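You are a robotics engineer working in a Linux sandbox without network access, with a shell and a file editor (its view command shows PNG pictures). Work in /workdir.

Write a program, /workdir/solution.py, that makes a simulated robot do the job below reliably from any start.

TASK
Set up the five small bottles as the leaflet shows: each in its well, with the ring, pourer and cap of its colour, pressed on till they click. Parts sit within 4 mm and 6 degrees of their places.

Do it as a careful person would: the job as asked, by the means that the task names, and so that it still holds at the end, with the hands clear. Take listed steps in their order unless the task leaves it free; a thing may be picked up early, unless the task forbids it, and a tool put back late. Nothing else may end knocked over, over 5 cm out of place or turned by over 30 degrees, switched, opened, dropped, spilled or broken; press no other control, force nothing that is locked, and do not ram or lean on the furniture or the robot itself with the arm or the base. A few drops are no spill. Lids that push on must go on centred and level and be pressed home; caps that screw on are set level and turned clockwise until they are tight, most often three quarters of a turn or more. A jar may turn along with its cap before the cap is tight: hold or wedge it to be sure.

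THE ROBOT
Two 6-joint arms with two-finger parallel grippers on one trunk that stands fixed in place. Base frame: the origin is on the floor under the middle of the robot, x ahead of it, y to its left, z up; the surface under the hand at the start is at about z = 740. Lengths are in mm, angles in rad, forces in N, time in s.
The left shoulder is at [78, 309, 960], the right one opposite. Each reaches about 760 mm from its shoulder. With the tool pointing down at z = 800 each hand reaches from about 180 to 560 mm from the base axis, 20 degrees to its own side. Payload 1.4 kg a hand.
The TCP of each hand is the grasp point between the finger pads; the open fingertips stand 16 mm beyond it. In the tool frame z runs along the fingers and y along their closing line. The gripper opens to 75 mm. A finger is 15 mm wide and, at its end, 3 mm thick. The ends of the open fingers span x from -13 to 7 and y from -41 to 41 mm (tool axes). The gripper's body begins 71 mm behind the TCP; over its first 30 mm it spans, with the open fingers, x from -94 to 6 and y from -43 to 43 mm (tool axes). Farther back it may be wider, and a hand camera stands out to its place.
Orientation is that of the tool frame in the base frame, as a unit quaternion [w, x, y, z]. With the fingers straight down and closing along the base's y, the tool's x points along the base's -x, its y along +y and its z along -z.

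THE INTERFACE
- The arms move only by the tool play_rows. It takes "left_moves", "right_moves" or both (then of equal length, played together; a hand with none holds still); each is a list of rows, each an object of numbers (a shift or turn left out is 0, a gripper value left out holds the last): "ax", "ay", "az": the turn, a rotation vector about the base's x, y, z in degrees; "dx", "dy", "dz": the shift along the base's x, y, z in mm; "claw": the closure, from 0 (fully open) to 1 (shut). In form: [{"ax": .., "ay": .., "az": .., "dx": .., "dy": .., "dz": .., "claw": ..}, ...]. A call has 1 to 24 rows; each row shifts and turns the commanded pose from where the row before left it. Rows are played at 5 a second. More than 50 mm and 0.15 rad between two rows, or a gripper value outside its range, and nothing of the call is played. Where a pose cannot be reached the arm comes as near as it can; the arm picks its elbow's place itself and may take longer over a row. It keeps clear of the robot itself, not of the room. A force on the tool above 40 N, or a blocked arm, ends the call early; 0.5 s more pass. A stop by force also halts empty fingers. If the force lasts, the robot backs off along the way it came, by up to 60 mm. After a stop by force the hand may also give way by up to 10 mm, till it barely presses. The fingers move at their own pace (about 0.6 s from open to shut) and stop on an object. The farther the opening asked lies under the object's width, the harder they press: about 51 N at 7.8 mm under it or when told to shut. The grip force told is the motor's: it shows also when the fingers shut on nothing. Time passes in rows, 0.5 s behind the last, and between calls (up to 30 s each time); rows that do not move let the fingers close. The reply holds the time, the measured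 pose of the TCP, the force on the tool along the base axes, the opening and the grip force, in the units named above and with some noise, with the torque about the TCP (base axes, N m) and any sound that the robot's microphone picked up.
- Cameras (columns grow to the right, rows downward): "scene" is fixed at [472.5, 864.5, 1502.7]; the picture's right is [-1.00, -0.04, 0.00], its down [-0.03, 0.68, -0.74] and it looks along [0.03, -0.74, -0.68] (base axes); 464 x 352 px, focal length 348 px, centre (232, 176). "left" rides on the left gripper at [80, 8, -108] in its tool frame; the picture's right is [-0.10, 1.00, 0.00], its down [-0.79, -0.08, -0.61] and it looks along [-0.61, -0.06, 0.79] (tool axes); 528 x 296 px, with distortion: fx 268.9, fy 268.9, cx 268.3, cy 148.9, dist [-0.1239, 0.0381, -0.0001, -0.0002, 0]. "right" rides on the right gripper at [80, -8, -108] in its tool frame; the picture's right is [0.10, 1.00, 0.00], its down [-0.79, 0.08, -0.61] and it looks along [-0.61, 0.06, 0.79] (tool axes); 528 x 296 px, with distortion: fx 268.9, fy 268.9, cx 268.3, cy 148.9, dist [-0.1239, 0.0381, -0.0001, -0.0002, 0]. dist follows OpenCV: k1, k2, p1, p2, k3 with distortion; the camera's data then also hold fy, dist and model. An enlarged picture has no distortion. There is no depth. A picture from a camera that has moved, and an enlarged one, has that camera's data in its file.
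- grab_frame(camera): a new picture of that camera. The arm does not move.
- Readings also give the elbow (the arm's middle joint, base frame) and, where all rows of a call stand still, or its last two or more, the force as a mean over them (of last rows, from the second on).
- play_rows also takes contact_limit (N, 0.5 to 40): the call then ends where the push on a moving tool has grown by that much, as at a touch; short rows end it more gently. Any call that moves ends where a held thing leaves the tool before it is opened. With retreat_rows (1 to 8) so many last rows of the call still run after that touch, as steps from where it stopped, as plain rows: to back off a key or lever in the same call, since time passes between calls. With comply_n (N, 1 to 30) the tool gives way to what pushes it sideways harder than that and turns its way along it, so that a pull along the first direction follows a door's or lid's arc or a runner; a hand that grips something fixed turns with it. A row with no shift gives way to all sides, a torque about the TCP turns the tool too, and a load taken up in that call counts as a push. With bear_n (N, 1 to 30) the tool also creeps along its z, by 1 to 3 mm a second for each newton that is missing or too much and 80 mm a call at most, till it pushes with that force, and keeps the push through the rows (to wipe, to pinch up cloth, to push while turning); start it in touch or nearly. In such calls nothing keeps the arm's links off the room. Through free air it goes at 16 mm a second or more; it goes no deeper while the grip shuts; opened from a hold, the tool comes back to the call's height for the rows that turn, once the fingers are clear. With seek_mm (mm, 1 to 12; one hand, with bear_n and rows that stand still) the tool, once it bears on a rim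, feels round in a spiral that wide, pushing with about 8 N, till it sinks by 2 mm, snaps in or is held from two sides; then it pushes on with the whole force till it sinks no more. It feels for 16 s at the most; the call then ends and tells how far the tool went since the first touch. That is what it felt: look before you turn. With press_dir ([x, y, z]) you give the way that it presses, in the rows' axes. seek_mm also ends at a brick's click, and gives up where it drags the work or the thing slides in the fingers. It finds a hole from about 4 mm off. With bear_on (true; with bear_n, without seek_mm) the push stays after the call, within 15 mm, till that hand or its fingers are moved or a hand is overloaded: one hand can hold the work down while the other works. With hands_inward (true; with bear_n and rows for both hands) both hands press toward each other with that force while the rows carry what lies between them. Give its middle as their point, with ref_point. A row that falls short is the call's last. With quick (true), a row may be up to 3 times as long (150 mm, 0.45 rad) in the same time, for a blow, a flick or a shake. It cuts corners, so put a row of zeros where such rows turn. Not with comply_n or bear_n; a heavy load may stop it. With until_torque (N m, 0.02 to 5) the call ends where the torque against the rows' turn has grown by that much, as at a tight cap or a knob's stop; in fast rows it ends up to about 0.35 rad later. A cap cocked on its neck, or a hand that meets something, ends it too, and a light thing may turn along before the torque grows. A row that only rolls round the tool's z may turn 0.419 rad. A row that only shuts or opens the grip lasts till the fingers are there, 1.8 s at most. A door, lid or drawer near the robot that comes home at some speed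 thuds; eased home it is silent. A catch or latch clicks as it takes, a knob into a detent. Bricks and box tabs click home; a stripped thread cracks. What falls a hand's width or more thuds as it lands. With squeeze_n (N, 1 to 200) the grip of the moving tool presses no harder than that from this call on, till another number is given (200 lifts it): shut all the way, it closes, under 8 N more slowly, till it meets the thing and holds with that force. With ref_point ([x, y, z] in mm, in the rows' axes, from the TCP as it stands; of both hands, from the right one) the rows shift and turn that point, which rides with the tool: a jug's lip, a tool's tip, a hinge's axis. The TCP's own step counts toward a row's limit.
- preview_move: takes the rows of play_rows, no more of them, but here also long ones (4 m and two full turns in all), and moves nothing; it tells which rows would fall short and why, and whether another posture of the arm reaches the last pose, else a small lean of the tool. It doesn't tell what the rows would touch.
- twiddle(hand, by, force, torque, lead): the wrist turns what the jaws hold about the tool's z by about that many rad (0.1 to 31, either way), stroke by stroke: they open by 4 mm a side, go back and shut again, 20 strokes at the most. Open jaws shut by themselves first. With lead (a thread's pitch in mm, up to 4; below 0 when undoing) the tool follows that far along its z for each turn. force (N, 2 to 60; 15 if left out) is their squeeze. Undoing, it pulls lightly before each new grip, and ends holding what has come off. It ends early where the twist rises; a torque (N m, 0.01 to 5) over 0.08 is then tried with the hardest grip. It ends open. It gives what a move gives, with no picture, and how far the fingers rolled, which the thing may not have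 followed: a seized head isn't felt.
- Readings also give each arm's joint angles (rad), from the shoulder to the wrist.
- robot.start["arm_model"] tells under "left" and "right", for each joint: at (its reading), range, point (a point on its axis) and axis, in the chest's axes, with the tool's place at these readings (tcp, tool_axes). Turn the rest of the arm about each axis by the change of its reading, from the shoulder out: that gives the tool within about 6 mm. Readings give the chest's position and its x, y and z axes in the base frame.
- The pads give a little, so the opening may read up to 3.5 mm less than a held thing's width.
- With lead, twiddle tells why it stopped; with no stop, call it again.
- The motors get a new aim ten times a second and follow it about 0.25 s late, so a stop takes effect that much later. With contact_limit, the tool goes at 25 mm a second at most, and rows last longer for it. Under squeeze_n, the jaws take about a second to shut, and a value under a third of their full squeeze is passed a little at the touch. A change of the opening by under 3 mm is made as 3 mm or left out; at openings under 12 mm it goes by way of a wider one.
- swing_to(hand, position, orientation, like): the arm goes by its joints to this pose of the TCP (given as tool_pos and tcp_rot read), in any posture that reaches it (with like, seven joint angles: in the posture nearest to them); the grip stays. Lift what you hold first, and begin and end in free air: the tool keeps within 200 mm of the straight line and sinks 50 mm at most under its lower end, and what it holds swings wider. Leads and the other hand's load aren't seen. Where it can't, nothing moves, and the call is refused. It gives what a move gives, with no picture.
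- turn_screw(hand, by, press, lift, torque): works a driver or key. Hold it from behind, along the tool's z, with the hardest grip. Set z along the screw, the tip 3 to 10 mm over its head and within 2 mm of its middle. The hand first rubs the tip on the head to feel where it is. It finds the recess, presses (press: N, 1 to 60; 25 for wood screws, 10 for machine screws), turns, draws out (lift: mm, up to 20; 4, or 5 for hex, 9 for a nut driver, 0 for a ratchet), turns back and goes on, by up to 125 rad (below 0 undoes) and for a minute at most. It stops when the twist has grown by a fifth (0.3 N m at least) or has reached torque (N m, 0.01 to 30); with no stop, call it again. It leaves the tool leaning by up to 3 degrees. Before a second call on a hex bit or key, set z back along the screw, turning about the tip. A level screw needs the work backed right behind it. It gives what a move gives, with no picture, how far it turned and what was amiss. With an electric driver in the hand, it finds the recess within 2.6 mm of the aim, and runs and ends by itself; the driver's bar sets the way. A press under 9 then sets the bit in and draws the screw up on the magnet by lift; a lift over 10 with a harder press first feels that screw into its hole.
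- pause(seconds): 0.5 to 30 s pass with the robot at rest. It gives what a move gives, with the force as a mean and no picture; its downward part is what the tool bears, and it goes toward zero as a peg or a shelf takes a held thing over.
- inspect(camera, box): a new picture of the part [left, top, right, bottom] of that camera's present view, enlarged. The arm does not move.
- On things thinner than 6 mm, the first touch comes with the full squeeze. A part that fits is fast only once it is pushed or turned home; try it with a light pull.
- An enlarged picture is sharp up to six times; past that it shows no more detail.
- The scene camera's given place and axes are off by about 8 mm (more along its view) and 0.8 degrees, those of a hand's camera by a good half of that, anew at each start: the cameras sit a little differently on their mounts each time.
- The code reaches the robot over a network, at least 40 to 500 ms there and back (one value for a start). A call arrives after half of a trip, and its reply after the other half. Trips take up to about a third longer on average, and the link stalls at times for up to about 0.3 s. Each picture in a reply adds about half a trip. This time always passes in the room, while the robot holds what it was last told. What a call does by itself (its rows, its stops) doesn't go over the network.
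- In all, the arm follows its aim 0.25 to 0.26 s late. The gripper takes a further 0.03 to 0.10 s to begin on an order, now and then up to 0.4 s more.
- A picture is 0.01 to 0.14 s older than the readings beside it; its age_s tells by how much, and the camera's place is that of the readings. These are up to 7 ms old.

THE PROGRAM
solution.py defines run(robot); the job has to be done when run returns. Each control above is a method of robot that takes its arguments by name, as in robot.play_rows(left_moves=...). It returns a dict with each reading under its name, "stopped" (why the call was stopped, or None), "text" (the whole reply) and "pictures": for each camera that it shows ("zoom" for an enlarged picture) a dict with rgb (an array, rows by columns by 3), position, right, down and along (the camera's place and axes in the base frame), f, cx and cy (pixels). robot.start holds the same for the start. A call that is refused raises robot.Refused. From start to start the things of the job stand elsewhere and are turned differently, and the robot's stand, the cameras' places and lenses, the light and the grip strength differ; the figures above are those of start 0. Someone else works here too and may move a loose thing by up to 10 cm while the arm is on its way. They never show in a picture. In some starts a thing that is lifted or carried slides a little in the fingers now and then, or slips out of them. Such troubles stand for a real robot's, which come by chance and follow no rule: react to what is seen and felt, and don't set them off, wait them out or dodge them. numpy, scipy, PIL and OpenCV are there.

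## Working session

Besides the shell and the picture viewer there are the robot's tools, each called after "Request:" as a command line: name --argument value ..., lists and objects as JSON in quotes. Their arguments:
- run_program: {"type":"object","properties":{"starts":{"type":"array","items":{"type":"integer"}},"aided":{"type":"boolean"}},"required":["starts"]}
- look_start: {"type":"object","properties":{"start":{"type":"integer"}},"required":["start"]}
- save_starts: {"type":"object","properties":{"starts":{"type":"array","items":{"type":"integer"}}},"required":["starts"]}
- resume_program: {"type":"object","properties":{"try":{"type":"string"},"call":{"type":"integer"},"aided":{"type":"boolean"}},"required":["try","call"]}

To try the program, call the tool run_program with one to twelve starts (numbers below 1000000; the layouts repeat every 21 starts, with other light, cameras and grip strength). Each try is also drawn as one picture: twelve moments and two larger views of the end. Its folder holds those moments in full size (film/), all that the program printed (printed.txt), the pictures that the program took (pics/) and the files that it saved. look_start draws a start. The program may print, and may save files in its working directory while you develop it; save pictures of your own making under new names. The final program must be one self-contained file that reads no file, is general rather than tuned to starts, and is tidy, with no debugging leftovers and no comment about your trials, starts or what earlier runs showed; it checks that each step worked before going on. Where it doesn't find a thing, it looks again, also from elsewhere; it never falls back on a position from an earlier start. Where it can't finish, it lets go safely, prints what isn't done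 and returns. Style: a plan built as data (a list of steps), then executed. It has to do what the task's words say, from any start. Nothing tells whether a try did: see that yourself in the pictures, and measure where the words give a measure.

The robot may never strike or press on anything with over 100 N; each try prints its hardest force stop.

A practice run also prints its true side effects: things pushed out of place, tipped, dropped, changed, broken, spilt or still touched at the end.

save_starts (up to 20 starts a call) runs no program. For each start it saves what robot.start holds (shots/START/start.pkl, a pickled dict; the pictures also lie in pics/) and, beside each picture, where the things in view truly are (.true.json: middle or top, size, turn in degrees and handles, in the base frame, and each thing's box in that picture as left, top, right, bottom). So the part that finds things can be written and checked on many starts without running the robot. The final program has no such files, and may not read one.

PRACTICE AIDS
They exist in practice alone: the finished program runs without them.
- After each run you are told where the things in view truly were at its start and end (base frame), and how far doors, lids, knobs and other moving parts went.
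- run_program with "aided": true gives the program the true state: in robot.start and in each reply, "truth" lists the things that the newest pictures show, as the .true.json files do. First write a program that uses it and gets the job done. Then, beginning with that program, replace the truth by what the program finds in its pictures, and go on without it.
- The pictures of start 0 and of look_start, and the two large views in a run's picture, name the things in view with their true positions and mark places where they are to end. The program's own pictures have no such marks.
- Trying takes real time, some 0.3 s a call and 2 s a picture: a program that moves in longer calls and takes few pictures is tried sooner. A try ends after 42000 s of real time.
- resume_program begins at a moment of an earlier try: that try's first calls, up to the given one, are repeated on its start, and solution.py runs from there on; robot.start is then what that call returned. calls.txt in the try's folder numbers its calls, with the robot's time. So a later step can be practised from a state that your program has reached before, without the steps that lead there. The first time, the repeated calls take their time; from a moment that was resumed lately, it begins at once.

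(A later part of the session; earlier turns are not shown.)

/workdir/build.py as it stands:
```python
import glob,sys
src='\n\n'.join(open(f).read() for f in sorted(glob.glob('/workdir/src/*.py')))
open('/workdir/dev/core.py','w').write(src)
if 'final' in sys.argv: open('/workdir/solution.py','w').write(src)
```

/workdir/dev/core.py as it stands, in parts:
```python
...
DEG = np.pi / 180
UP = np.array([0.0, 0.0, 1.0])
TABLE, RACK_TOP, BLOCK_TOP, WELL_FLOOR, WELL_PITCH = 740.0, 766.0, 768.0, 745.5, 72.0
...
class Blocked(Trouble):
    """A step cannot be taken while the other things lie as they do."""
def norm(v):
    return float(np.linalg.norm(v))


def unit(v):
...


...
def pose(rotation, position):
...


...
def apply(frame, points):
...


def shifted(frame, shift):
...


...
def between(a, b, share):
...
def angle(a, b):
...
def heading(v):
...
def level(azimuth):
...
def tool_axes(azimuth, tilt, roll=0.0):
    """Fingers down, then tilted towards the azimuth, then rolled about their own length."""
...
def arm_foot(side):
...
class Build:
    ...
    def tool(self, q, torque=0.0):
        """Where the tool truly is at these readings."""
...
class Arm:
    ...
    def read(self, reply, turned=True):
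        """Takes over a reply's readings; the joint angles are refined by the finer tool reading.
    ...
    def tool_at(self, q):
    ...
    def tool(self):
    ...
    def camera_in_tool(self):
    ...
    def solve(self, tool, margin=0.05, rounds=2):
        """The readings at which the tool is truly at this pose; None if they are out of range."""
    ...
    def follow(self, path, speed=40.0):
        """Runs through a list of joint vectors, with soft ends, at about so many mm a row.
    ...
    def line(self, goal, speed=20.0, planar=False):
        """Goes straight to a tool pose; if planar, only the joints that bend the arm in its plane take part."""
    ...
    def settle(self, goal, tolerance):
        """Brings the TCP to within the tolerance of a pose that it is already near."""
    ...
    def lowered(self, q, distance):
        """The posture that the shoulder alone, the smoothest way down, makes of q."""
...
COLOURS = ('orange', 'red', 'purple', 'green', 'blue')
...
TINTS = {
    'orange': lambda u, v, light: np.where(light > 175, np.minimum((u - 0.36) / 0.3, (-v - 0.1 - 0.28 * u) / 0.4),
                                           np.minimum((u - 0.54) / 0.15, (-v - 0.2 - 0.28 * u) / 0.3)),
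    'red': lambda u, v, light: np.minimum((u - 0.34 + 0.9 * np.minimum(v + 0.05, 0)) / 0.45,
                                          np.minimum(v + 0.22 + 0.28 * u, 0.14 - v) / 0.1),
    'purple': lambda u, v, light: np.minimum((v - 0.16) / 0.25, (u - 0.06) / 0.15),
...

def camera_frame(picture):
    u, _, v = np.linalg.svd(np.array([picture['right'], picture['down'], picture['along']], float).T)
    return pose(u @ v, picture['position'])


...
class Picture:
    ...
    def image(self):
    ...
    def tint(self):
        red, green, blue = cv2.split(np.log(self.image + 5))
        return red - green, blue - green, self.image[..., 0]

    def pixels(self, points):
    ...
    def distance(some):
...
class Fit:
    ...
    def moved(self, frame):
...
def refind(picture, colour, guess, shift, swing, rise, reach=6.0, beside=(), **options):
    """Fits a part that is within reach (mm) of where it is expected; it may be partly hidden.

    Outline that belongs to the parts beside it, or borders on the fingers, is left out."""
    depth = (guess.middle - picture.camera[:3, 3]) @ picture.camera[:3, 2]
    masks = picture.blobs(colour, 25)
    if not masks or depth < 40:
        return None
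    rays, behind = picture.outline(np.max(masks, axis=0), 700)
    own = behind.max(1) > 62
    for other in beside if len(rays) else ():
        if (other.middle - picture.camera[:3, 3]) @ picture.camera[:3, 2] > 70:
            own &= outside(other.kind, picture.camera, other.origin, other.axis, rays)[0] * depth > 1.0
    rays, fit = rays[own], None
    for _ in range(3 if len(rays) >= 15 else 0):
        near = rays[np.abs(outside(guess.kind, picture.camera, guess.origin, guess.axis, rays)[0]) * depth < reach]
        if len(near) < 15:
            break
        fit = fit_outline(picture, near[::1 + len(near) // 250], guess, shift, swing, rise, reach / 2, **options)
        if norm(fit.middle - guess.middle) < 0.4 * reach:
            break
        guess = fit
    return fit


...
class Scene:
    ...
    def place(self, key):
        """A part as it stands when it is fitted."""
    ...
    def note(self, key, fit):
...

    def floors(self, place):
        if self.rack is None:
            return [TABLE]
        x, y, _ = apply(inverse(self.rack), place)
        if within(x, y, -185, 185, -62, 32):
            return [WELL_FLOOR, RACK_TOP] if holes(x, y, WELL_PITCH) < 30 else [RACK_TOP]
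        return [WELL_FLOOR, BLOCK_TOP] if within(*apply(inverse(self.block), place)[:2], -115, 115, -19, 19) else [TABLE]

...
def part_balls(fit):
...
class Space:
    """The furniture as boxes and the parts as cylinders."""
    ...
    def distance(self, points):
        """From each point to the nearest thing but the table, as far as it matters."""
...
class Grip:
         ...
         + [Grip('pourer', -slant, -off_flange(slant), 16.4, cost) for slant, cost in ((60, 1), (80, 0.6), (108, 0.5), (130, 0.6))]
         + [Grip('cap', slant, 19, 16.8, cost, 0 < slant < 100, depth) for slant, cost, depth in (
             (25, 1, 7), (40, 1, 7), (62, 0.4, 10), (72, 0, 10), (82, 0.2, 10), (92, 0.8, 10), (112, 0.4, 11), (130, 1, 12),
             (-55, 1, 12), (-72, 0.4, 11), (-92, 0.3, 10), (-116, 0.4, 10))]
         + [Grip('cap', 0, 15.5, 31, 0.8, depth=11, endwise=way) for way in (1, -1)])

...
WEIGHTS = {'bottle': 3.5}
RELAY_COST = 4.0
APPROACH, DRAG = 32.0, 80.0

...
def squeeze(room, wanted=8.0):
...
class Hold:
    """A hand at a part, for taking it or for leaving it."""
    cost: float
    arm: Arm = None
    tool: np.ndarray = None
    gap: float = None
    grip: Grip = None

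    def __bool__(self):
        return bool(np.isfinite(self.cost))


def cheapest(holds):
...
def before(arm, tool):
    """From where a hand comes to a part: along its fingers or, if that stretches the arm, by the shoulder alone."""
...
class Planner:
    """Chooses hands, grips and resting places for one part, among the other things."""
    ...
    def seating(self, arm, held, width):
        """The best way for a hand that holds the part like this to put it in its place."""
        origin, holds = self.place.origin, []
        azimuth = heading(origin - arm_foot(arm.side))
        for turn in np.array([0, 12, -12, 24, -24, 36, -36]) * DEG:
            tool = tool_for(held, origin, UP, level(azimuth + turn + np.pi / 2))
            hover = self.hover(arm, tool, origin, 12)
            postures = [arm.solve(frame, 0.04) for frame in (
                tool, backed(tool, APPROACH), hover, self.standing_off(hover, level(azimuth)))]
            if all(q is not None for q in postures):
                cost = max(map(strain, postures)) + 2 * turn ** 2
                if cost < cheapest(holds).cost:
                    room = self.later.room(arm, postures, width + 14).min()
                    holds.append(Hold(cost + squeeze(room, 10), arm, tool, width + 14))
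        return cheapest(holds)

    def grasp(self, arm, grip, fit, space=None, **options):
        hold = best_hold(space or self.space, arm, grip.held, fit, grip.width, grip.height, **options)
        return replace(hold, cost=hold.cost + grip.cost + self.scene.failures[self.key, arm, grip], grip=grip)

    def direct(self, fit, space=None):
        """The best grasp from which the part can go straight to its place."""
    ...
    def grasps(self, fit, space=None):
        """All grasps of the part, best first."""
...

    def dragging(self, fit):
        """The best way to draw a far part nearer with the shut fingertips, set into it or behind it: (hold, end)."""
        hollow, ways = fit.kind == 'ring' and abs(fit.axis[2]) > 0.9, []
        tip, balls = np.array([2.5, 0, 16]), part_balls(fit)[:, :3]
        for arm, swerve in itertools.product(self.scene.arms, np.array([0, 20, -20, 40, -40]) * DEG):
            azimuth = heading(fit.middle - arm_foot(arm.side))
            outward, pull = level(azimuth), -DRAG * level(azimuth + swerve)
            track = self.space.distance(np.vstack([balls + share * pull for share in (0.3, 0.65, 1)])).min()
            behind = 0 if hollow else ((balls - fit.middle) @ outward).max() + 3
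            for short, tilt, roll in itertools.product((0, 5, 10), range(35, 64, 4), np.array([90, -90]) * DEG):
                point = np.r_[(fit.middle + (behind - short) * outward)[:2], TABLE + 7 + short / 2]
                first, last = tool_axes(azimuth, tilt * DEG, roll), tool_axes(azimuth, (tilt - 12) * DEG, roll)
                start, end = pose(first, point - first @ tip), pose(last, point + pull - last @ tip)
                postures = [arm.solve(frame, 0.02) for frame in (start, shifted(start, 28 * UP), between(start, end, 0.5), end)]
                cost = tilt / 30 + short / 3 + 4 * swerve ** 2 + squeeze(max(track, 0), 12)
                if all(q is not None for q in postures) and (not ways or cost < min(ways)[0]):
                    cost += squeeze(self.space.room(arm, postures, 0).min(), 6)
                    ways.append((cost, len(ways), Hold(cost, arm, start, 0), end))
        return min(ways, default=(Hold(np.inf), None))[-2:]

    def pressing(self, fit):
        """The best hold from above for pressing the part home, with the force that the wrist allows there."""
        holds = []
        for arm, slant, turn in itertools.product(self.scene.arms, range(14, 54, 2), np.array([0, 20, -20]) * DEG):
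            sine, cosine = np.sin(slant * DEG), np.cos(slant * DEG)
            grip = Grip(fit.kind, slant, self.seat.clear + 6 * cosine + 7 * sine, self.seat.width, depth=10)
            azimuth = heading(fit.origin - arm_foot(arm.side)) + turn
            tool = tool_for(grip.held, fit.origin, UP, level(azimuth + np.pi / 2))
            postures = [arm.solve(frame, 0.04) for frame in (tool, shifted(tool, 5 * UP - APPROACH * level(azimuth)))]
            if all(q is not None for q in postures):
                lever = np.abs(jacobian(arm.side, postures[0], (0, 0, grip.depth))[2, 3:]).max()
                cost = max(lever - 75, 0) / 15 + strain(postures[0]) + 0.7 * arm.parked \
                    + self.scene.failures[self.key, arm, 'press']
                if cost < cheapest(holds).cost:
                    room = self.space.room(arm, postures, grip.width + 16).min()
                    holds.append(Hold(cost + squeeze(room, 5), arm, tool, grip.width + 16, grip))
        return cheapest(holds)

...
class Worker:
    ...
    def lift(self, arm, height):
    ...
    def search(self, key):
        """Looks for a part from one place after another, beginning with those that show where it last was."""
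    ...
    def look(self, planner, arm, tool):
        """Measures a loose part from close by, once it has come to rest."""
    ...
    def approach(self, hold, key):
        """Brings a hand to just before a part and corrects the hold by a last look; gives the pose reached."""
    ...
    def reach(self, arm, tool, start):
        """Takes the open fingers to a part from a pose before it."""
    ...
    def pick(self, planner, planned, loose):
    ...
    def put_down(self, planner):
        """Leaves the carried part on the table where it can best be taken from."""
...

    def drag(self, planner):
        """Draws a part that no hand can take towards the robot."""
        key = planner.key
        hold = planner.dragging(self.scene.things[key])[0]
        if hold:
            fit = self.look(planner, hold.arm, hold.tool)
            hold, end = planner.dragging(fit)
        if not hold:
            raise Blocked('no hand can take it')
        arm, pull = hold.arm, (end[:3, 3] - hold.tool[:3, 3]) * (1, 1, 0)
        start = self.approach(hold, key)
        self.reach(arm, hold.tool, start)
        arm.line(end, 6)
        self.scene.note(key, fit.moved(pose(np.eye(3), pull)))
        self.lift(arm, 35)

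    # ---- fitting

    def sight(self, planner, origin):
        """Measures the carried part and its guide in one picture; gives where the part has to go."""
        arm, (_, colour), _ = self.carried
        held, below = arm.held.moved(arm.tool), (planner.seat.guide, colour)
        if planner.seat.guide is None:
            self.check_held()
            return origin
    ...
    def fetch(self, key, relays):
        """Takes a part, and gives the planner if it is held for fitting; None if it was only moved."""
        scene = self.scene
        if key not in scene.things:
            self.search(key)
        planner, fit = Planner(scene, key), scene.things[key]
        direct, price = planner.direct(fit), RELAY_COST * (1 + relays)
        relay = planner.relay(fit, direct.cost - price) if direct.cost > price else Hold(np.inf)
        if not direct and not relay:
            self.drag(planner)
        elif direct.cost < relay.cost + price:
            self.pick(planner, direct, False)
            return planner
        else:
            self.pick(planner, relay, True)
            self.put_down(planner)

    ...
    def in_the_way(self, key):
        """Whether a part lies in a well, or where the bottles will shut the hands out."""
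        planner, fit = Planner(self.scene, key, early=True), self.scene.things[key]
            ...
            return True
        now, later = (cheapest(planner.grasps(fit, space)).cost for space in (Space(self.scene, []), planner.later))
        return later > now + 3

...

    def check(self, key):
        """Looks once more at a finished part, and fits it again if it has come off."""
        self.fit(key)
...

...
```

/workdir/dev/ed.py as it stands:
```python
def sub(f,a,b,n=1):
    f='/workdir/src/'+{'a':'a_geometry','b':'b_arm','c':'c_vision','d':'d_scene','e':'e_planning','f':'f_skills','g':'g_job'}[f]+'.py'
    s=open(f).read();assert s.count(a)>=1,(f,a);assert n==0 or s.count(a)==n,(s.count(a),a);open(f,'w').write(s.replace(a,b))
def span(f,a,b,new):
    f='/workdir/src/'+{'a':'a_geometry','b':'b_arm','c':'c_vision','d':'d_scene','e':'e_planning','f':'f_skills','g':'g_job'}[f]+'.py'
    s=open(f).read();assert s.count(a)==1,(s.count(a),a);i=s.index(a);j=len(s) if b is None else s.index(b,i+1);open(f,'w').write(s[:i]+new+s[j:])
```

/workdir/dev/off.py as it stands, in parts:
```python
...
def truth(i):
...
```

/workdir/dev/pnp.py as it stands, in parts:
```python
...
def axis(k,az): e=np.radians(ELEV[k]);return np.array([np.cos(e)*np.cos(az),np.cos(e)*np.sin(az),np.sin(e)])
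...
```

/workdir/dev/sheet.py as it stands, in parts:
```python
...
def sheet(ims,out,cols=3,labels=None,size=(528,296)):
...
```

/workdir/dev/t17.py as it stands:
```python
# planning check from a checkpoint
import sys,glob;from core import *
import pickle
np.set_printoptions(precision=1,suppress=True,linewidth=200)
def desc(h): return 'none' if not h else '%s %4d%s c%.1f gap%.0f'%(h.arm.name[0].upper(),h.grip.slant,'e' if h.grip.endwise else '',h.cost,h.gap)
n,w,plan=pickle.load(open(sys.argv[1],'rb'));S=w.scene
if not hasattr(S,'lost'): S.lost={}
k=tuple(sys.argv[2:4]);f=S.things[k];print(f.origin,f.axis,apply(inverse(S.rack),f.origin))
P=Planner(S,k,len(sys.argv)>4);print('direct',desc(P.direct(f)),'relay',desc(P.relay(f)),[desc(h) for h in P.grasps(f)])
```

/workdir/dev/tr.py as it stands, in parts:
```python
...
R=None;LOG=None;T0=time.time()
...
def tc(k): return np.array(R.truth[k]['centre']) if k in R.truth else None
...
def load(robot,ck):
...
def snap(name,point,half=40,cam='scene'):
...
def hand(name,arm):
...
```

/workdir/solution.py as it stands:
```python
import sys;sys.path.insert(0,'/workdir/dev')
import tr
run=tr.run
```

View /workdir/pics/sheet.png

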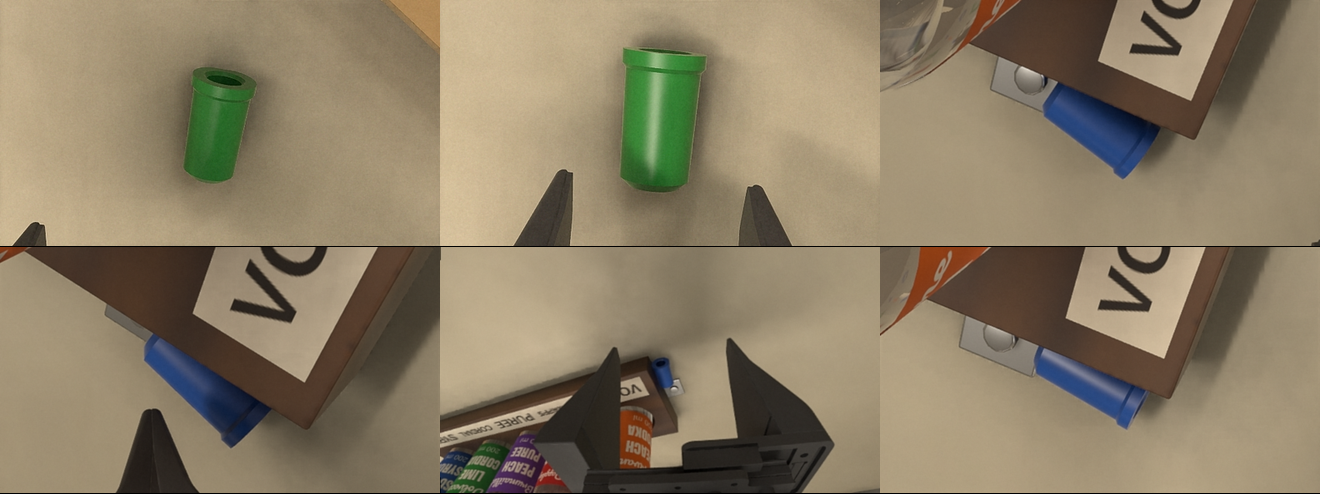

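```bash
cd /workdir && ls -d runs/04[3-7]* && cat runs/047*/solution.py && cat runs/047*/printed.txt | cut -c1-200 | tail -20
```

```text
runs/043_start31
runs/044_start31
runs/045_start31
runs/046_start31
runs/047_start21
import sys;sys.path.insert(0,'/workdir/dev')
import tr
from tr import *
def run(robot):
    w=tr.load(robot,'/workdir/runs/037_start21/ck_0310.pkl');key=('ring','red');a=w.arms[0]
    p=Planner(w.scene,key);h,end=p.dragging(w.scene.things[key])
    fit=w.look(p,a,h.tool);h,end=p.dragging(fit);print(hd(h),a.solve(h.tool,0)/DEG,'tip',apply(h.tool,(2.5,0,16)),fit.middle)
    tip=np.array([2.5,0,16]);az=heading(fit.middle-arm_foot(1));out=level(az);roll=np.sign(h.tool[2,1])
    def at(x,z,tilt):
        T=tool_axes(az,tilt*DEG,90*DEG)
        if np.sign(T[2,1])!=roll: T=tool_axes(az,tilt*DEG,-90*DEG)
        return pose(T,np.r_[(fit.middle+x*out)[:2],z]-T@tip)
    t0=next(t for t in range(40,70) if a.solve(at(2,751.5,t),0.05) is not None);print('tilt',t0)
    h.tool=at(2,751.5,t0);start=w.approach(h,key);d=h.tool[:3,3]-at(2,751.5,t0)[:3,3];print('drift',d)
    k=[0]
    def shot():
        snap('s%d'%k[0],fit.middle+(-25,0,10),24);k[0]+=1;print('tip',apply(a.tool,tip)-d-fit.middle,a.q/DEG,'ring',tc(key),tr.R.truth.get(key,{}).get('tilt'))
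    shot();w.reach(a,h.tool,start);shot();hand('h',a)
    for x,dt in((-6,2),(-14,5),(-24,8),(-40,12),(-70,16)):
        a.line(shifted(at(x,751,t0-dt),d*max(0,1+x/20)),4);shot()
    w.lift(a,35);shot()
left None c2.1 gap0 [-12.2  92.   31.9  -4.7  84.6  86.4] tip [797.8 394.1 747. ] [797.8 394.1 748. ]
tilt 64
drift [ -0.  -14.1   1.7]
tip [11.2  2.3 39.7] [-10.9  87.   36.3  -8.4  85.6  87.3] ring [790. 394. 748.] 0
tip [2.8 0.9 5.8] [-10.9  89.7  36.3  -8.7  85.8  87. ] ring [791. 394. 748.] 0
tip [-5.8  6.4  5.5] [-11.5  86.6  40.9  -7.9  85.5  86.6] ring [789. 393. 748.] 0
tip [-12.9   8.    6.1] [-11.8  84.2  43.4  -5.5  85.1  86.2] ring [788. 393. 748.] 0
tip [-25.9   9.4  -1.2] [-12.3  82.   45.7  -1.1  84.7  85.7] ring [788. 393. 748.] 0
tip [-40.2   8.7   0.2] [-12.3  78.   50.9   1.2  85.2  85.4] ring [788. 393. 748.] 0
tip [-69.5   5.    1.4] [-12.6  70.9  62.2   1.2  85.1  84.9] ring [788. 393. 748.] 0
tip [-68.6   5.5  36.8] [-12.6  66.2  63.2   4.4  85.1  85. ] ring [788. 393. 748.] 0
```

```bash
cd /workdir && cat > solution.py <<'EOF'
import sys;sys.path.insert(0,'/workdir/dev')
import tr
from tr import *
def run(robot):
    w=tr.load(robot,'/workdir/runs/037_start21/ck_0310.pkl');key=('ring','red');a=w.arms[0]
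    p=Planner(w.scene,key);h,end=p.dragging(w.scene.things[key])
    fit=w.look(p,a,h.tool);h,end=p.dragging(fit)
    tip=np.array([2.5,0,16]);az=heading(fit.middle-arm_foot(1));out=level(az);roll=np.sign(h.tool[2,1])
    def at(x,z,tilt):
        T=tool_axes(az,tilt*DEG,90*DEG)
        if np.sign(T[2,1])!=roll: T=tool_axes(az,tilt*DEG,-90*DEG)
        return pose(T,np.r_[(fit.middle+x*out)[:2],z]-T@tip)
    t0=next(t for t in range(40,70) if a.solve(at(0,748,t),0.02) is not None);print('tilt',t0)
    h.tool=at(0,748,t0);start=w.approach(h,key);d=h.tool[:3,3]-at(0,748,t0)[:3,3];print('drift',d)
    k=[0]
    def shot():
        snap('s%d'%k[0],fit.middle+(-25,0,10),24);k[0]+=1;print('tip',apply(a.tool,tip)-d-fit.middle,a.q/DEG,'ring',tc(key),tr.R.truth.get(key,{}).get('tilt'))
    w.reach(a,h.tool,start);shot();hand('h',a)
    for x,dt in((-6,2),(-14,5),(-24,8),(-40,12),(-70,16)):
        a.line(shifted(at(x,743,t0-dt),d),4,planar=True);shot()
    w.lift(a,35);shot()
EOF
```

```text
(no output)
```

Request:
resume_program --try "037_start21" --call 310 --aided true

```text
start 21: the program ran to its end; ended at 396 s after 35 calls; force stops 0; side effects: none; picture: runs/049_start21/film.png
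truly, at the start (base frame, mm): small vodka bottle middle [493.0, -267.0, 817.0], turned 54.0 degrees; orange neck ring middle [729.0, 266.0, 748.0], turned 53.0 degrees; small schnapps bottle middle [478.0, 210.0, 817.0], turned 88.0 degrees; red neck ring middle [790.0, 394.0, 748.0], turned -34.0 degrees; small puree bottle middle [563.0, -225.0, 817.0], turned 180.0 degrees; purple neck ring middle [382.0, 52.0, 748.0], turned -104.0 degrees; small cordial bottle middle [584.0, 357.0, 817.0], turned 92.0 degrees; green neck ring middle [443.0, 374.0, 748.0], turned -179.0 degrees; small syrup bottle middle [551.0, 459.0, 817.0], turned -14.0 degrees; blue neck ring middle [436.0, 114.0, 748.0], turned -150.0 degrees; orange pourer middle [269.0, -133.0, 752.0], turned 102.0 degrees; orange dust cap middle [728.0, 338.0, 749.0], turned 66.0 degrees; red pourer middle [337.0, -302.0, 753.0], turned 111.0 degrees; red dust cap middle [490.0, 65.0, 749.0], turned 176.0 degrees; purple pourer middle [499.0, -152.0, 753.0], turned -172.0 degrees; purple dust cap middle [452.0, 491.0, 749.0], turned 74.0 degrees
truly, at the end (base frame, mm): small vodka bottle middle [619.0, 220.0, 823.0], turned 85.0 degrees; orange neck ring middle [729.0, 266.0, 748.0], turned 53.0 degrees; small schnapps bottle middle [599.0, 153.0, 823.0], turned 85.0 degrees; red neck ring middle [776.0, 387.0, 748.0], turned -33.0 degrees; small puree bottle middle [581.0, 81.0, 823.0], turned -153.0 degrees; purple neck ring middle [382.0, 52.0, 748.0], turned -104.0 degrees; small cordial bottle middle [562.0, 13.0, 823.0], turned 55.0 degrees; green neck ring middle [443.0, 374.0, 748.0], turned -179.0 degrees; small syrup bottle middle [543.0, -56.0, 823.0], turned -68.0 degrees; blue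 neck ring middle [436.0, 114.0, 748.0], turned -150.0 degrees; orange pourer middle [269.0, -133.0, 752.0], turned 102.0 degrees; orange dust cap middle [728.0, 338.0, 749.0], turned 66.0 degrees; red pourer middle [337.0, -302.0, 753.0], turned 111.0 degrees; red dust cap middle [490.0, 65.0, 749.0], turned 176.0 degrees; purple pourer middle [499.0, -152.0, 753.0], turned -172.0 degrees; purple dust cap middle [452.0, 491.0, 749.0], turned 74.0 degrees
tilt 60
drift [ -0.7 -21.4   4. ]
tip [0.8 0.2 3. ] [-10.2  88.8  34.2  -1.4  86.4  87.1] ring [791. 394. 748.] 0
tip [-2.7 -0.3  3.7] [-10.2  87.2  36.3  -0.8  86.4  87.2] ring [787. 393. 748.] 0
tip [-11.4   2.8   3.6] [-10.6  84.7  39.1   2.1  86.4  87.4] ring [784. 391. 748.] 0
tip [-19.5   1.    3.9] [-10.6  82.4  41.4   4.8  86.3  87.5] ring [778. 388. 748.] 0
tip [-39.5  -2.5  -2.6] [-10.6  78.5  46.9   8.5  86.4  87.5] ring [776. 387. 748.] 0
tip [-67.5  -7.7  -1.5] [-10.6  71.5  58.4   7.9  86.4  87.5] ring [776. 387. 748.] 0
tip [-66.3  -7.3  36.1] [-10.6  66.7  59.3  11.1  86.4  87.6] ring [776. 387. 748.] 0
```

```bash
cd /workdir/dev && python3 -c "
from sheet import *
d='../runs/049_start21/'
sheet([d+f+'.png' for f in ('s0','s1','s2','s3','s4','h')],'../pics/sheet.png',3,size=(400,300))"
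```

```text
(no output)
```

View /workdir/pics/sheet.png

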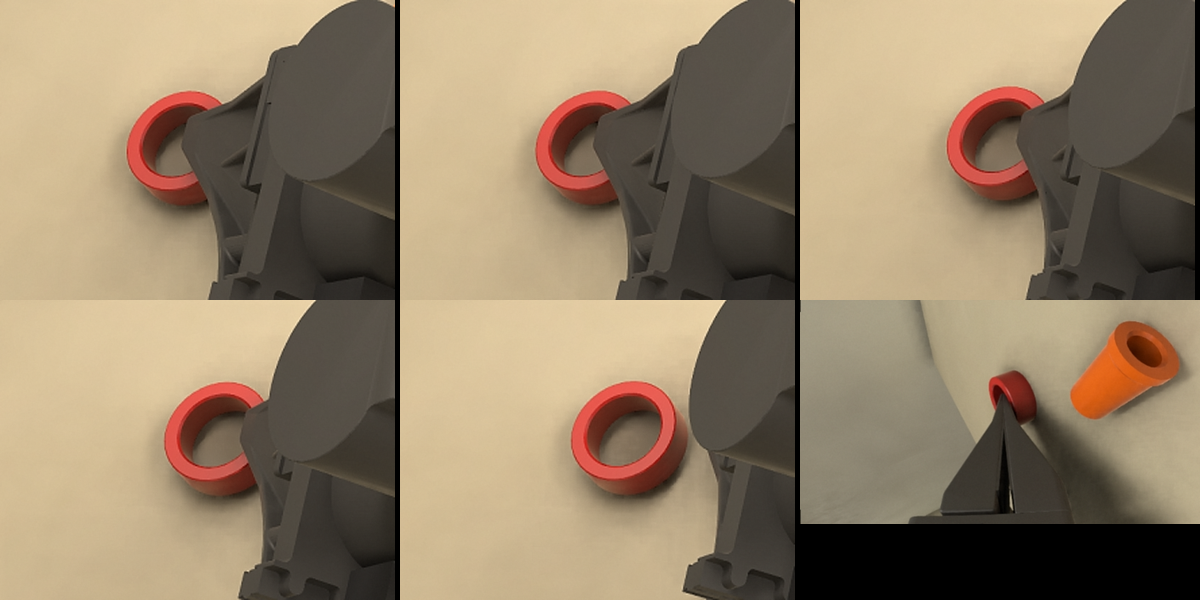

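```bash
cd /workdir && python3 - <<'EOF'
s=open('solution.py').read()
s=s[:s.index("    w.reach(a")]+"""    w.reach(a,h.tool,start);shot()
    a.line(shifted(at(0,737,t0),d),4,planar=True);shot()
    for x,dt in((-14,5),(-28,9),(-45,13),(-70,17)):
        a.line(shifted(at(x,733,t0-dt),d),4,planar=True);shot()
    w.lift(a,35);shot()
"""
open('solution.py','w').write(s)
EOF
```

```text
(no output)
```

Request:
resume_program --try "037_start21" --call 310 --aided true

```text
start 21: the program ran to its end; ended at 400 s after 38 calls; force stops 0; side effects: none; picture: runs/050_start21/film.png
truly, at the start (base frame, mm): small vodka bottle middle [493.0, -267.0, 817.0], turned 54.0 degrees; orange neck ring middle [729.0, 266.0, 748.0], turned 53.0 degrees; small schnapps bottle middle [478.0, 210.0, 817.0], turned 88.0 degrees; red neck ring middle [790.0, 394.0, 748.0], turned -34.0 degrees; small puree bottle middle [563.0, -225.0, 817.0], turned 180.0 degrees; purple neck ring middle [382.0, 52.0, 748.0], turned -104.0 degrees; small cordial bottle middle [584.0, 357.0, 817.0], turned 92.0 degrees; green neck ring middle [443.0, 374.0, 748.0], turned -179.0 degrees; small syrup bottle middle [551.0, 459.0, 817.0], turned -14.0 degrees; blue neck ring middle [436.0, 114.0, 748.0], turned -150.0 degrees; orange pourer middle [269.0, -133.0, 752.0], turned 102.0 degrees; orange dust cap middle [728.0, 338.0, 749.0], turned 66.0 degrees; red pourer middle [337.0, -302.0, 753.0], turned 111.0 degrees; red dust cap middle [490.0, 65.0, 749.0], turned 176.0 degrees; purple pourer middle [499.0, -152.0, 753.0], turned -172.0 degrees; purple dust cap middle [452.0, 491.0, 749.0], turned 74.0 degrees
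truly, at the end (base frame, mm): small vodka bottle middle [619.0, 220.0, 823.0], turned 85.0 degrees; orange neck ring middle [729.0, 266.0, 748.0], turned 53.0 degrees; small schnapps bottle middle [599.0, 153.0, 823.0], turned 85.0 degrees; red neck ring middle [737.0, 375.0, 748.0], turned -31.0 degrees; small puree bottle middle [581.0, 81.0, 823.0], turned -153.0 degrees; purple neck ring middle [382.0, 52.0, 748.0], turned -104.0 degrees; small cordial bottle middle [562.0, 13.0, 823.0], turned 55.0 degrees; green neck ring middle [443.0, 374.0, 748.0], turned -179.0 degrees; small syrup bottle middle [543.0, -56.0, 823.0], turned -68.0 degrees; blue neck ring middle [436.0, 114.0, 748.0], turned -150.0 degrees; orange pourer middle [269.0, -133.0, 752.0], turned 102.0 degrees; red pourer middle [337.0, -302.0, 753.0], turned 111.0 degrees; red dust cap middle [490.0, 65.0, 749.0], turned 176.0 degrees; purple pourer middle [499.0, -152.0, 753.0], turned -172.0 degrees; purple dust cap middle [452.0, 491.0, 749.0], turned 74.0 degrees; green pourer middle [359.0, -49.0, 752.0], turned 7.0 degrees
tilt 60
drift [ -1.  -22.2   4.3]
tip [ 1.5 -0.3  3.3] [-10.   88.5  35.2  -2.5  86.7  87.2] ring [791. 394. 748.] 0
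tip [5.8 0.2 4.3] [-10.   90.3  32.2  -2.4  86.6  87.3] ring [794. 394. 748.] 0
tip [-5.2 -1.7  3.6] [-10.   86.2  37.4   0.5  86.6  87.6] ring [787. 391. 748.] 0
tip [-20.1   1.9   1.9] [-10.5  82.1  42.7   3.6  86.6  87.7] ring [776. 384. 748.] 0
tip [-35.3  -1.1   1.2] [-10.5  78.3  47.7   6.2  86.5  87.9] ring [762. 380. 748.] 0
tip [-60.   -5.8   1.7] [-10.5  72.4  56.7   7.4  86.5  88. ] ring [737. 375. 748.] 0
tip [-60.1  -5.6  36.6] [-10.5  67.8  57.8  10.7  86.5  88.1] ring [737. 375. 748.] 0
```

```bash
cd /workdir/dev && cat > /tmp/e2.py <<'EOF'
from ed import *
span('e',"    def dragging(self, fit):","    def pressing(self, fit):",'''    def dragging(self, fit, space=None):
        """The best way to draw a part to a better place with the shut fingertips, set into it or behind it."""
        space, best, options = space or self.space, Hold(np.inf), []
        tip, balls = np.array([2.5, 0, 16]), part_balls(fit)[:, :3]
        hollow = fit.kind == 'ring' and abs(fit.axis[2]) > 0.9
        if fit.kind == 'bottle' and abs(fit.axis[2]) > 0.9 or balls[:, 2].min() > TABLE + 4:
            return best
        for arm, course, length in itertools.product(self.scene.arms, range(0, 360, 20), (45, 80)):
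            way, foot = level(course * DEG), arm_foot(arm.side)
            goal = fit.middle + length * way
            track = [space.distance(balls + share * length * way).min() for share in (0.15, 0.4, 0.7, 1)]
            cost = squeeze(min(track) + 2, 10) / 2 + max(25 - track[-1], 0) / 8 + (max(norm((goal - foot)[:2]) - 600, 0) / 45) ** 2 \\
                + 2 * self.scene.failures[self.key, arm, course] + squeeze(self.scene.inland(goal) - 35, 20)
            behind = 0 if hollow else ((fit.middle - balls) @ way).max() + 5
            options += [(cost + short / 3 + tilt / 30, arm, course, length * way, behind - short, tilt)
                        for short in (0, 5, 10) for tilt in (0, 15, 30, 38, 44, 49, 53, 57, 60, 63) if np.isfinite(cost)]
        for cost, arm, course, pull, behind, tilt in sorted(options, key=lambda option: option[0]):
            if cost >= best.cost:
                break
            point = np.r_[(fit.middle - behind * unit(pull))[:2], TABLE + 8]
            azimuth = heading(point - arm_foot(arm.side))
            for roll in np.array([90, -90] + [45, -45, 0] * (tilt < 45)) * DEG:
                first, last = tool_axes(azimuth, tilt * DEG, roll), tool_axes(azimuth, (tilt - 14 * (tilt > 45)) * DEG, roll)
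                start, end = pose(first, point - first @ tip), pose(last, point + pull - last @ tip)
                postures = [arm.solve(start, 0.025)]
                if postures[0] is not None:
                    postures += [arm.solve(frame, 0.02) for frame in (before(arm, start), between(start, end, 0.5), end)]
                if all(q is not None for q in postures):
                    room = space.room(arm, postures, 0).min()
                    best = cheapest([best, Hold(cost + squeeze(room, 6), arm, start, 0, end=end, course=course)])
        return best

    def effort(self, fit, space):
        """What it costs to get the part away from where it lies."""
        cost = cheapest(self.grasps(fit, space)).cost
        return cost if np.isfinite(cost) else 10 + self.dragging(fit, space).cost

''')
sub('e',"    grip: Grip = None\n","    grip: Grip = None\n    end: np.ndarray = None      # where the tool goes, and along which heading, if it drags the part\n    course: int = None\n")
sub('e',"APPROACH, DRAG = 32.0, 80.0","APPROACH = 32.0")
sub('e',"         + [Grip('cap', slant, 19,","         + [Grip('pourer', slant, 25, 9.5, 3, depth=12) for slant in (108, 128)]\n         + [Grip('cap', slant, 19,")
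sub('e',"[Grip('cap', 0, 15.5, 31, 0.8, depth=11, endwise=way) for way in (1, -1)])","[Grip('cap', 0, 15.5, 31, cost, False, depth, way) for cost, depth in ((0.8, 11), (2.5, 14)) for way in (1, -1)])")
sub('d',"    def floors(self, place):",'''    def inland(self, place):
        """How far a place is from the table's edge."""
        gaps = np.linalg.norm(self.table[:, :2] - place[:2], axis=1)
        return self.table[gaps.argmin(), 2] - max(gaps.min() - 10, 0)

    def floors(self, place):''')
span('f',"    def drag(self, planner):","    # ---- fitting",'''    def drag(self, planner):
        """Draws a part that no hand can take to a better place, bearing lightly on it or on the table."""
        key = planner.key
        hold = planner.dragging(self.scene.things[key])
        if hold:
            fit = self.look(planner, hold.arm, hold.tool)
            hold = planner.dragging(fit)
        if not hold:
            raise Blocked('no hand can take it')
        arm, pull = hold.arm, (apply(hold.end, (0, 0, 16)) - apply(hold.tool, (0, 0, 16))) * (1, 1, 0)
        start = self.approach(hold, key)
        self.scene.failures[key, arm, hold.course] += 1
        near = between(hold.tool, start, 0.45)
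        arm.line(near, 12)
        arm.settle(near, 1.5)
        arm.line(hold.tool, 6)
        path = [arm.solve(between(hold.tool, hold.end, share), 0.0) for share in np.linspace(0, 1, 7)]
        arm.follow([arm.lowered(q, 16) for q in path if q is not None], 5)
        self.scene.note(key, fit.moved(pose(np.eye(3), 0.8 * pull)))
        self.lift(arm, 40)

''')
span('f',"        now, later = (cheapest(planner.grasps","    def check(self, key):",'''        return planner.effort(fit, planner.later) > planner.effort(fit, Space(self.scene, [])) + 3

    def move_aside(self, key):
        for _ in range(3):
            if key not in self.scene.things:
                self.search(key)
            planner = Planner(self.scene, key, early=True)
            relay = planner.relay(self.scene.things[key])
            if relay:
                self.pick(planner, relay, True)
                return self.put_down(planner)
            self.drag(planner)

''')
EOF
PYTHONPATH=. python3 /tmp/e2.py && cd .. && python3 build.py && cd dev && cat >> t17.py <<'EOF'
import time
for sp,nm in ((P.space,'now'),(P.later,'later'),(Space(S,[]),'empty')):
    t=time.time();g=P.dragging(f,sp);print(nm,'drag %.1f'%g.cost,g and (g.arm.name,g.course,'tilt %.0f'%(angle(g.tool[:3,2],-UP)/DEG),apply(g.tool,(2.5,0,16))-f.middle,apply(g.end,(2.5,0,16))-f.middle,g.arm.solve(g.tool,0)/DEG),'effort %.1f'%P.effort(f,sp),'%.1fs'%(time.time()-t))
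EOF
ck=$(ls ../runs/037_start21/ck_* | head -1); python3 t17.py $ck ring orange early;  python3 t17.py $ck ring red early; python3 t17.py $ck cap orange early; python3 t17.py ../runs/048_start30/ck_0993.pkl cap blue; python3 t17.py $(ls ../runs/048_start30/ck_* | head -1) cap blue early
```

```text
[737.5 266.7 740. ] [-0. -0.  1.] [-216.4   93.2  -26. ]
direct none relay none []
now drag 3.0 ('left', 240, 'tilt 38', array([0., 0., 0.]), array([-22.5, -39. ,   0. ]), array([  7.1,  79.2,  38.2,  27. ,  91.6, -87.7])) effort 13.0 0.3s
later drag 6.8 ('left', 140, 'tilt 44', array([-7.7,  6.4,  0. ]), array([-68.9,  57.9,   0. ]), array([ 1.9, 79.3, 34.4, 24.5, 88.7, -1.4])) effort 16.8 3.3s
empty drag 1.4 ('left', 140, 'tilt 38', array([0., 0., 0.]), array([-61.3,  51.4,   0. ]), array([-2.2, 79.4, 37.6, 27.3, 85.9, 84.9])) effort 11.4 0.5s
[799.1 393.7 740. ] [0. 0. 1.] [-355.1  119.9  -26. ]
direct none relay none []
now drag inf Hold(cost=inf, arm=None, tool=None, gap=None, grip=None, end=None, course=None) effort inf 2.6s
later drag 4.4 ('left', 180, 'tilt 63', array([0., 0., 0.]), array([-80.,   0.,   0.]), array([-12.2,  92.5,  30.4,  -3.8,  84.6,  86.4])) effort 14.4 0.2s
empty drag 4.2 ('left', 180, 'tilt 63', array([0., 0., 0.]), array([-80.,   0.,   0.]), array([ -3. ,  92.3,  31.1,  -4.2,  92.7, -89.3])) effort 14.2 0.2s
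[729.8 324.5 749.3] [ 0.4  0.9 -0. ] [-270.3   70.9  -16.7]
direct none relay none []
now drag 2.2 ('left', 200, 'tilt 49', array([19.9,  7.2, -0.8]), array([-22.4,  -8.1,  -0.8]), array([  0.6,  77.5,  49.8,   6. ,  92.3, -88.3])) effort 12.2 0.6s
later drag 3.5 ('left', 160, 'tilt 44', array([13.3, -4.8, -0.8]), array([-61.9,  22.5,  -0.8]), array([  1.6,  78. ,  44.7,  15.6,  92. , -88. ])) effort 3.7 0.7s
empty drag 1.5 ('left', 180, 'tilt 44', array([18.5,  0. , -0.8]), array([-61.5,   0. ,  -0.8]), array([  1.2,  80.3,  40. ,  18. ,  92. , -88. ])) effort 3.7 0.2s
[510.  369.2 749.3] [ 0.9 -0.5 -0. ] [-207.3  -51.4  -16.7]
direct none relay L    0e c5.3 gap49 ['L    0e c5.1 gap49']
now drag 1.9 ('left', 160, 'tilt 0', array([19.9, -7.2, -0.8]), array([-55.3,  20.1,  -0.8]), array([-10.5,  71.1,  41.7,  65.8,  88.7,  41.1])) effort 5.1 0.9s
later drag 1.9 ('left', 160, 'tilt 0', array([19.9, -7.2, -0.8]), array([-55.3,  20.1,  -0.8]), array([-10.5,  71.1,  41.7,  65.8,  88.7,  41.1])) effort 5.1 0.6s
empty drag 1.9 ('left', 160, 'tilt 0', array([19.9, -7.2, -0.8]), array([-55.3,  20.1,  -0.8]), array([-6.9, 78.9, 26.1, 73.6, 88.7, -0.2])) effort 5.1 0.6s
[510.  369.2 749.3] [ 0.9 -0.5 -0. ] [-207.3  -51.4  -16.7]
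direct none relay L    0e c7.6 gap49 ['L    0e c7.0 gap49', 'L    0e c7.6 gap49']
now drag 3.9 ('left', 160, 'tilt 0', array([19.9, -7.2, -0.8]), array([-55.3,  20.1,  -0.8]), array([ -3.3,  71.1,  41.8,  65.7,  88.6, -41.6])) effort 7.0 1.0s
later drag 1.9 ('left', 160, 'tilt 0', array([19.9, -7.2, -0.8]), array([-55.3,  20.1,  -0.8]), array([-10.5,  71.1,  41.7,  65.8,  88.7,  41.1])) effort 5.1 0.6s
empty drag 1.9 ('left', 160, 'tilt 0', array([19.9, -7.2, -0.8]), array([-55.3,  20.1,  -0.8]), array([-6.9, 78.9, 26.1, 73.6, 88.7, -0.2])) effort 5.1 0.7s
```

```bash
cd /workdir/dev && cat > /tmp/e3.py <<'EOF'
from ed import *
sub('e',"cost=hold.cost + grip.cost + self.scene.failures[self.key, arm, grip], grip=grip)","cost=hold.cost + grip.cost + self.scene.failures[self.key, arm, grip] ** 2, grip=grip)")
sub('e',"RELAY_COST = 4.0","RELAY_COST, DRAG_COST = 4.0, 10.0")
sub('e',"else 10 + self.dragging","else DRAG_COST + self.dragging")
sub('f',"""        if not direct and not relay:
            self.drag(planner)
""","""        cost = min(direct.cost, relay.cost + price)
        if cost == np.inf or cost > DRAG_COST and cost > DRAG_COST + planner.dragging(fit).cost:
            self.drag(planner)
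""")
EOF
PYTHONPATH=. python3 /tmp/e3.py; cat rfv.py; ls ../runs/048_start24/rf_05[89]* ../runs/048_start24/rf_06[01]*
```

```text
"""python3 dev/rfv.py out.png file... : shows refind inputs (guess blue, fit green, outline points white/red)"""
import sys;sys.path.insert(0,'/workdir/dev')
import core,pickle,types
from core import *
np.set_printoptions(precision=1,suppress=True,linewidth=200)
def load(f):
    raw,lens,camera,gains,colour,guess,a,k,fit=pickle.load(open(f,'rb'))
    p=Picture.__new__(Picture);p.raw,p.lens,p.camera=raw,lens,camera;p.arm=types.SimpleNamespace(gains=gains)
    return p,colour,guess,a,k,fit
def draw(im,p,fit,col):
    h,w=im.shape[:2];px=np.stack(np.meshgrid(np.arange(0,w,1.),np.arange(0,h,1.)),2).reshape(-1,2)
    d=np.concatenate([outside(fit.kind,p.camera,fit.origin,fit.axis,p.lens.rays(c))[0] for c in np.array_split(px,12)]).reshape(h,w)
    cs=cv2.findContours((d<0).astype(np.uint8),cv2.RETR_LIST,cv2.CHAIN_APPROX_NONE)[0];cv2.drawContours(im,cs,-1,col,1)
def show(f):
    p,colour,guess,a,k,old=load(f);fit=refind(p,colour,guess,*a,**k)
    im=np.clip(255*(np.clip(p.image,0,255)/255)**0.75,0,255).astype(np.uint8)
    draw(im,p,guess,(0,80,255))
    if fit: draw(im,p,fit,(0,255,0))
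    ms=p.blobs(colour,25)
    if ms:
        rays,behind=p.outline(np.max(ms,axis=0),400)
        for r,b in zip(rays*p.lens.stretch(rays)*p.lens.f+p.lens.centre,behind): cv2.circle(im,(int(r[0]),int(r[1])),1,(255,255,255) if b.max()>62 else (255,0,255),-1)
    t=f.split('/')[-1][3:-4]+(' none' if fit is None else ' %s mis %.2f cov %.0f'%(fit.middle-guess.middle,fit.misfit,fit.covered))
    cv2.putText(im,t,(4,14),0,0.45,(255,255,0),1);return im
if __name__=='__main__':
    ims=[show(f) for f in sys.argv[2:]];ims+=[ims[0]*0]*(len(ims)%2)
    ims=[cv2.resize(i,(528,296)) for i in ims]
    cv2.imwrite(sys.argv[1],np.vstack([np.hstack(ims[i:i+2]) for i in range(0,len(ims),2)])[...,::-1])
../runs/048_start24/rf_0581_pourer.pkl
../runs/048_start24/rf_0586_pourer.pkl
../runs/048_start24/rf_0586_ring.pkl
../runs/048_start24/rf_0590_pourer.pkl
../runs/048_start24/rf_0590_ring.pkl
../runs/048_start24/rf_0600_pourer.pkl
../runs/048_start24/rf_0600_ring.pkl
../runs/048_start24/rf_0604_pourer.pkl
../runs/048_start24/rf_0604_ring.pkl
../runs/048_start24/rf_0612_pourer.pkl
../runs/048_start24/rf_0612_ring.pkl
../runs/048_start24/rf_0615_pourer.pkl
../runs/048_start24/rf_0615_ring.pkl
```

```bash
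cd /workdir && python3 build.py && d=runs/048_start24; python3 dev/rfv.py pics/rf.png $d/rf_0586_ring.pkl $d/rf_0590_ring.pkl $d/rf_0604_ring.pkl $d/rf_0612_ring.pkl $d/rf_0615_ring.pkl runs/048_start29/rf_0429_bottle.pkl
```

```text
(no output)
```

View /workdir/pics/rf.png

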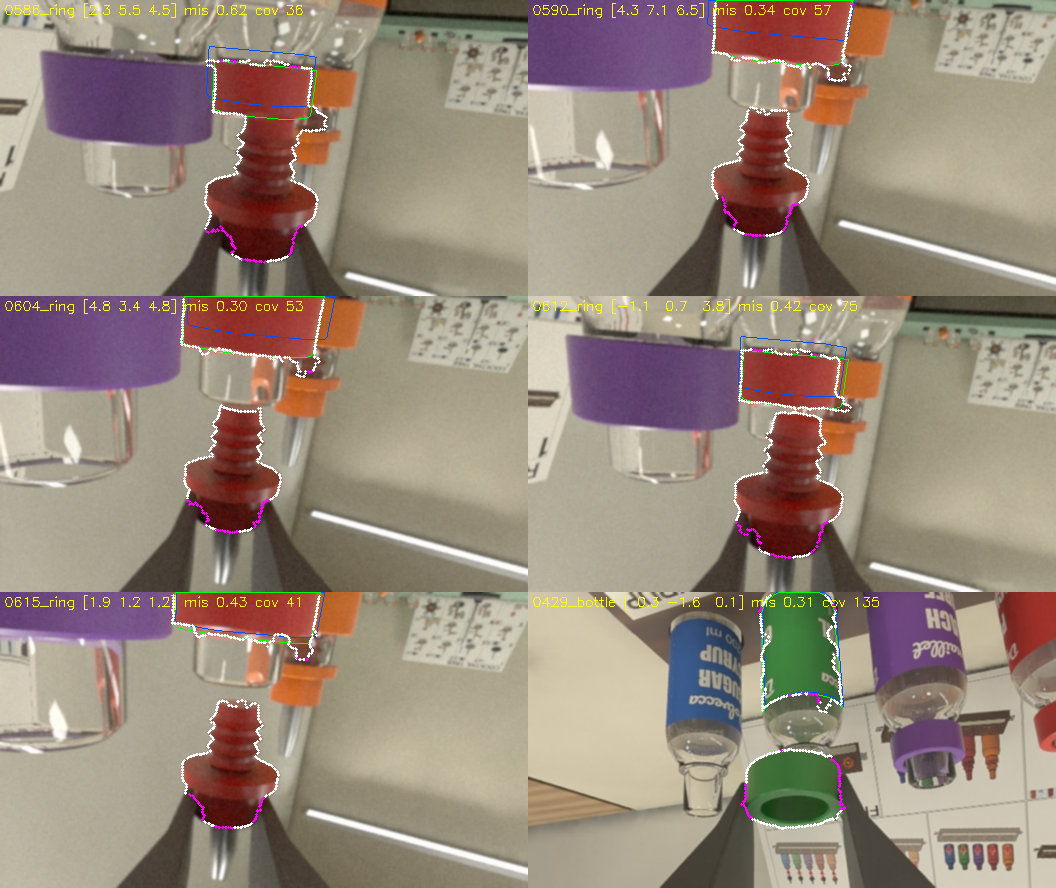

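```bash
cd /workdir/dev && cat > /tmp/e4.py <<'EOF'
from ed import *
sub('c',"""        red, green, blue = cv2.split(np.log(self.image + 5))
        return red - green, blue - green, self.image[..., 0]
""","""        return tint_of(self.image)
""")
sub('c',"def camera_frame(picture):","""def tint_of(rgb):
    red, green, blue = np.moveaxis(np.log(rgb + 5), -1, 0)
    return red - green, blue - green, rgb[..., 0]


def camera_frame(picture):""")
sub('c',"or borders on the fingers, is left out","or borders on the fingers or on another part, is left out")
sub('c',"    own = behind.max(1) > 62\n","    own = (behind.max(1) > 62) & np.all([TINTS[other](*tint_of(behind)) < 1 for other in COLOURS if other != colour], axis=0)\n")
sub('e',"""                    room = self.later.room(arm, postures, width + 14).min()
                    holds.append(Hold(cost + squeeze(room, 10), arm, tool, width + 14))
""","""                    room = self.later.room(arm, postures, width + 14).min()
                    eye = apply(arm.tool_at(postures[3]), arm.camera_in_tool[:3, 3])
                    view = self.later.distance(np.linspace(eye, origin + 55 * unit(eye - origin), 8)).min()
                    cost += squeeze(room, 10) + max(18 - view, 0) / 8 * bool(self.seat.guide)
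                    holds.append(Hold(cost, arm, tool, width + 14))
""")
EOF
PYTHONPATH=. python3 /tmp/e4.py; cd ..; python3 build.py; d=runs/048_start24; python3 - <<'EOF'
import sys,glob;sys.path.insert(0,'/workdir/dev')
from rfv import *
for f in sorted(glob.glob('/workdir/runs/048_start24/rf_0[56]*_ring.pkl'))[-12:]:
    p,colour,guess,a,k,old=load(f);fit=refind(p,colour,guess,*a,**k)
    print(f[-13:],old and (old.middle-guess.middle,round(old.misfit,2),round(old.covered)),fit and (fit.middle-guess.middle,round(fit.misfit,2),round(fit.covered)))
ch=[]
for f in sorted(glob.glob('/workdir/runs/048_start2[35]/rf_*.pkl'))[::2]:
    p,colour,guess,a,k,old=load(f);fit=refind(p,colour,guess,*a,**k)
    if old and (not fit or fit.convincing!=old.convincing or norm(fit.middle-old.middle)>1): print(f[-28:],old.middle-guess.middle,round(old.misfit,2),round(old.covered),fit and (fit.middle-guess.middle,round(fit.misfit,2),round(fit.covered)))
EOF
```

```text
0534_ring.pkl (array([0.3, 1. , 1.2]), 0.26, 66) (array([0.3, 1. , 1.2]), 0.26, 66)
0538_ring.pkl (array([-0.6, -0.2, -0.5]), 0.3, 35) (array([-0.6, -0.2, -0.5]), 0.3, 35)
0586_ring.pkl (array([2.3, 5.5, 4.5]), 0.62, 36) (array([-1.9,  2.8,  4.3]), 0.46, 46)
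0590_ring.pkl (array([4.3, 7.1, 6.5]), 0.34, 57) None
0600_ring.pkl (array([2.2, 5.4, 4.6]), 0.52, 54) (array([-1.8,  1.3,  4.4]), 0.43, 54)
0604_ring.pkl (array([4.8, 3.4, 4.8]), 0.3, 53) (array([-1.3, -2.6,  4.1]), 0.41, 32)
0612_ring.pkl (array([-1.1,  0.7,  3.8]), 0.42, 75) (array([-2.1, -0.3,  3.7]), 0.33, 74)
0615_ring.pkl (array([1.9, 1.2, 1.2]), 0.43, 41) (array([0.2, 0.3, 1.1]), 0.57, 22)
0662_ring.pkl (array([-2. , -1.7,  3.9]), 0.28, 74) (array([-1.6, -1.3,  4. ]), 0.31, 63)
0666_ring.pkl (array([0.5, 0.7, 1. ]), 0.46, 32) (array([0.4, 0.7, 1. ]), 0.52, 25)
8_start25/rf_0218_bottle.pkl [-0.2 -2.2 -2.2] 0.26 91 (array([ 0.7, -2. , -2.9]), 0.28, 80)
048_start25/rf_0818_ring.pkl [0.1 1.1 1.1] 0.34 37 (array([0.4, 1.4, 1.2]), 0.39, 29)
```

```bash
cd /workdir && printf "import sys;sys.path.insert(0,'/workdir/dev')\nimport tr\nrun=tr.run\n" > solution.py
```

```text
(no output)
```

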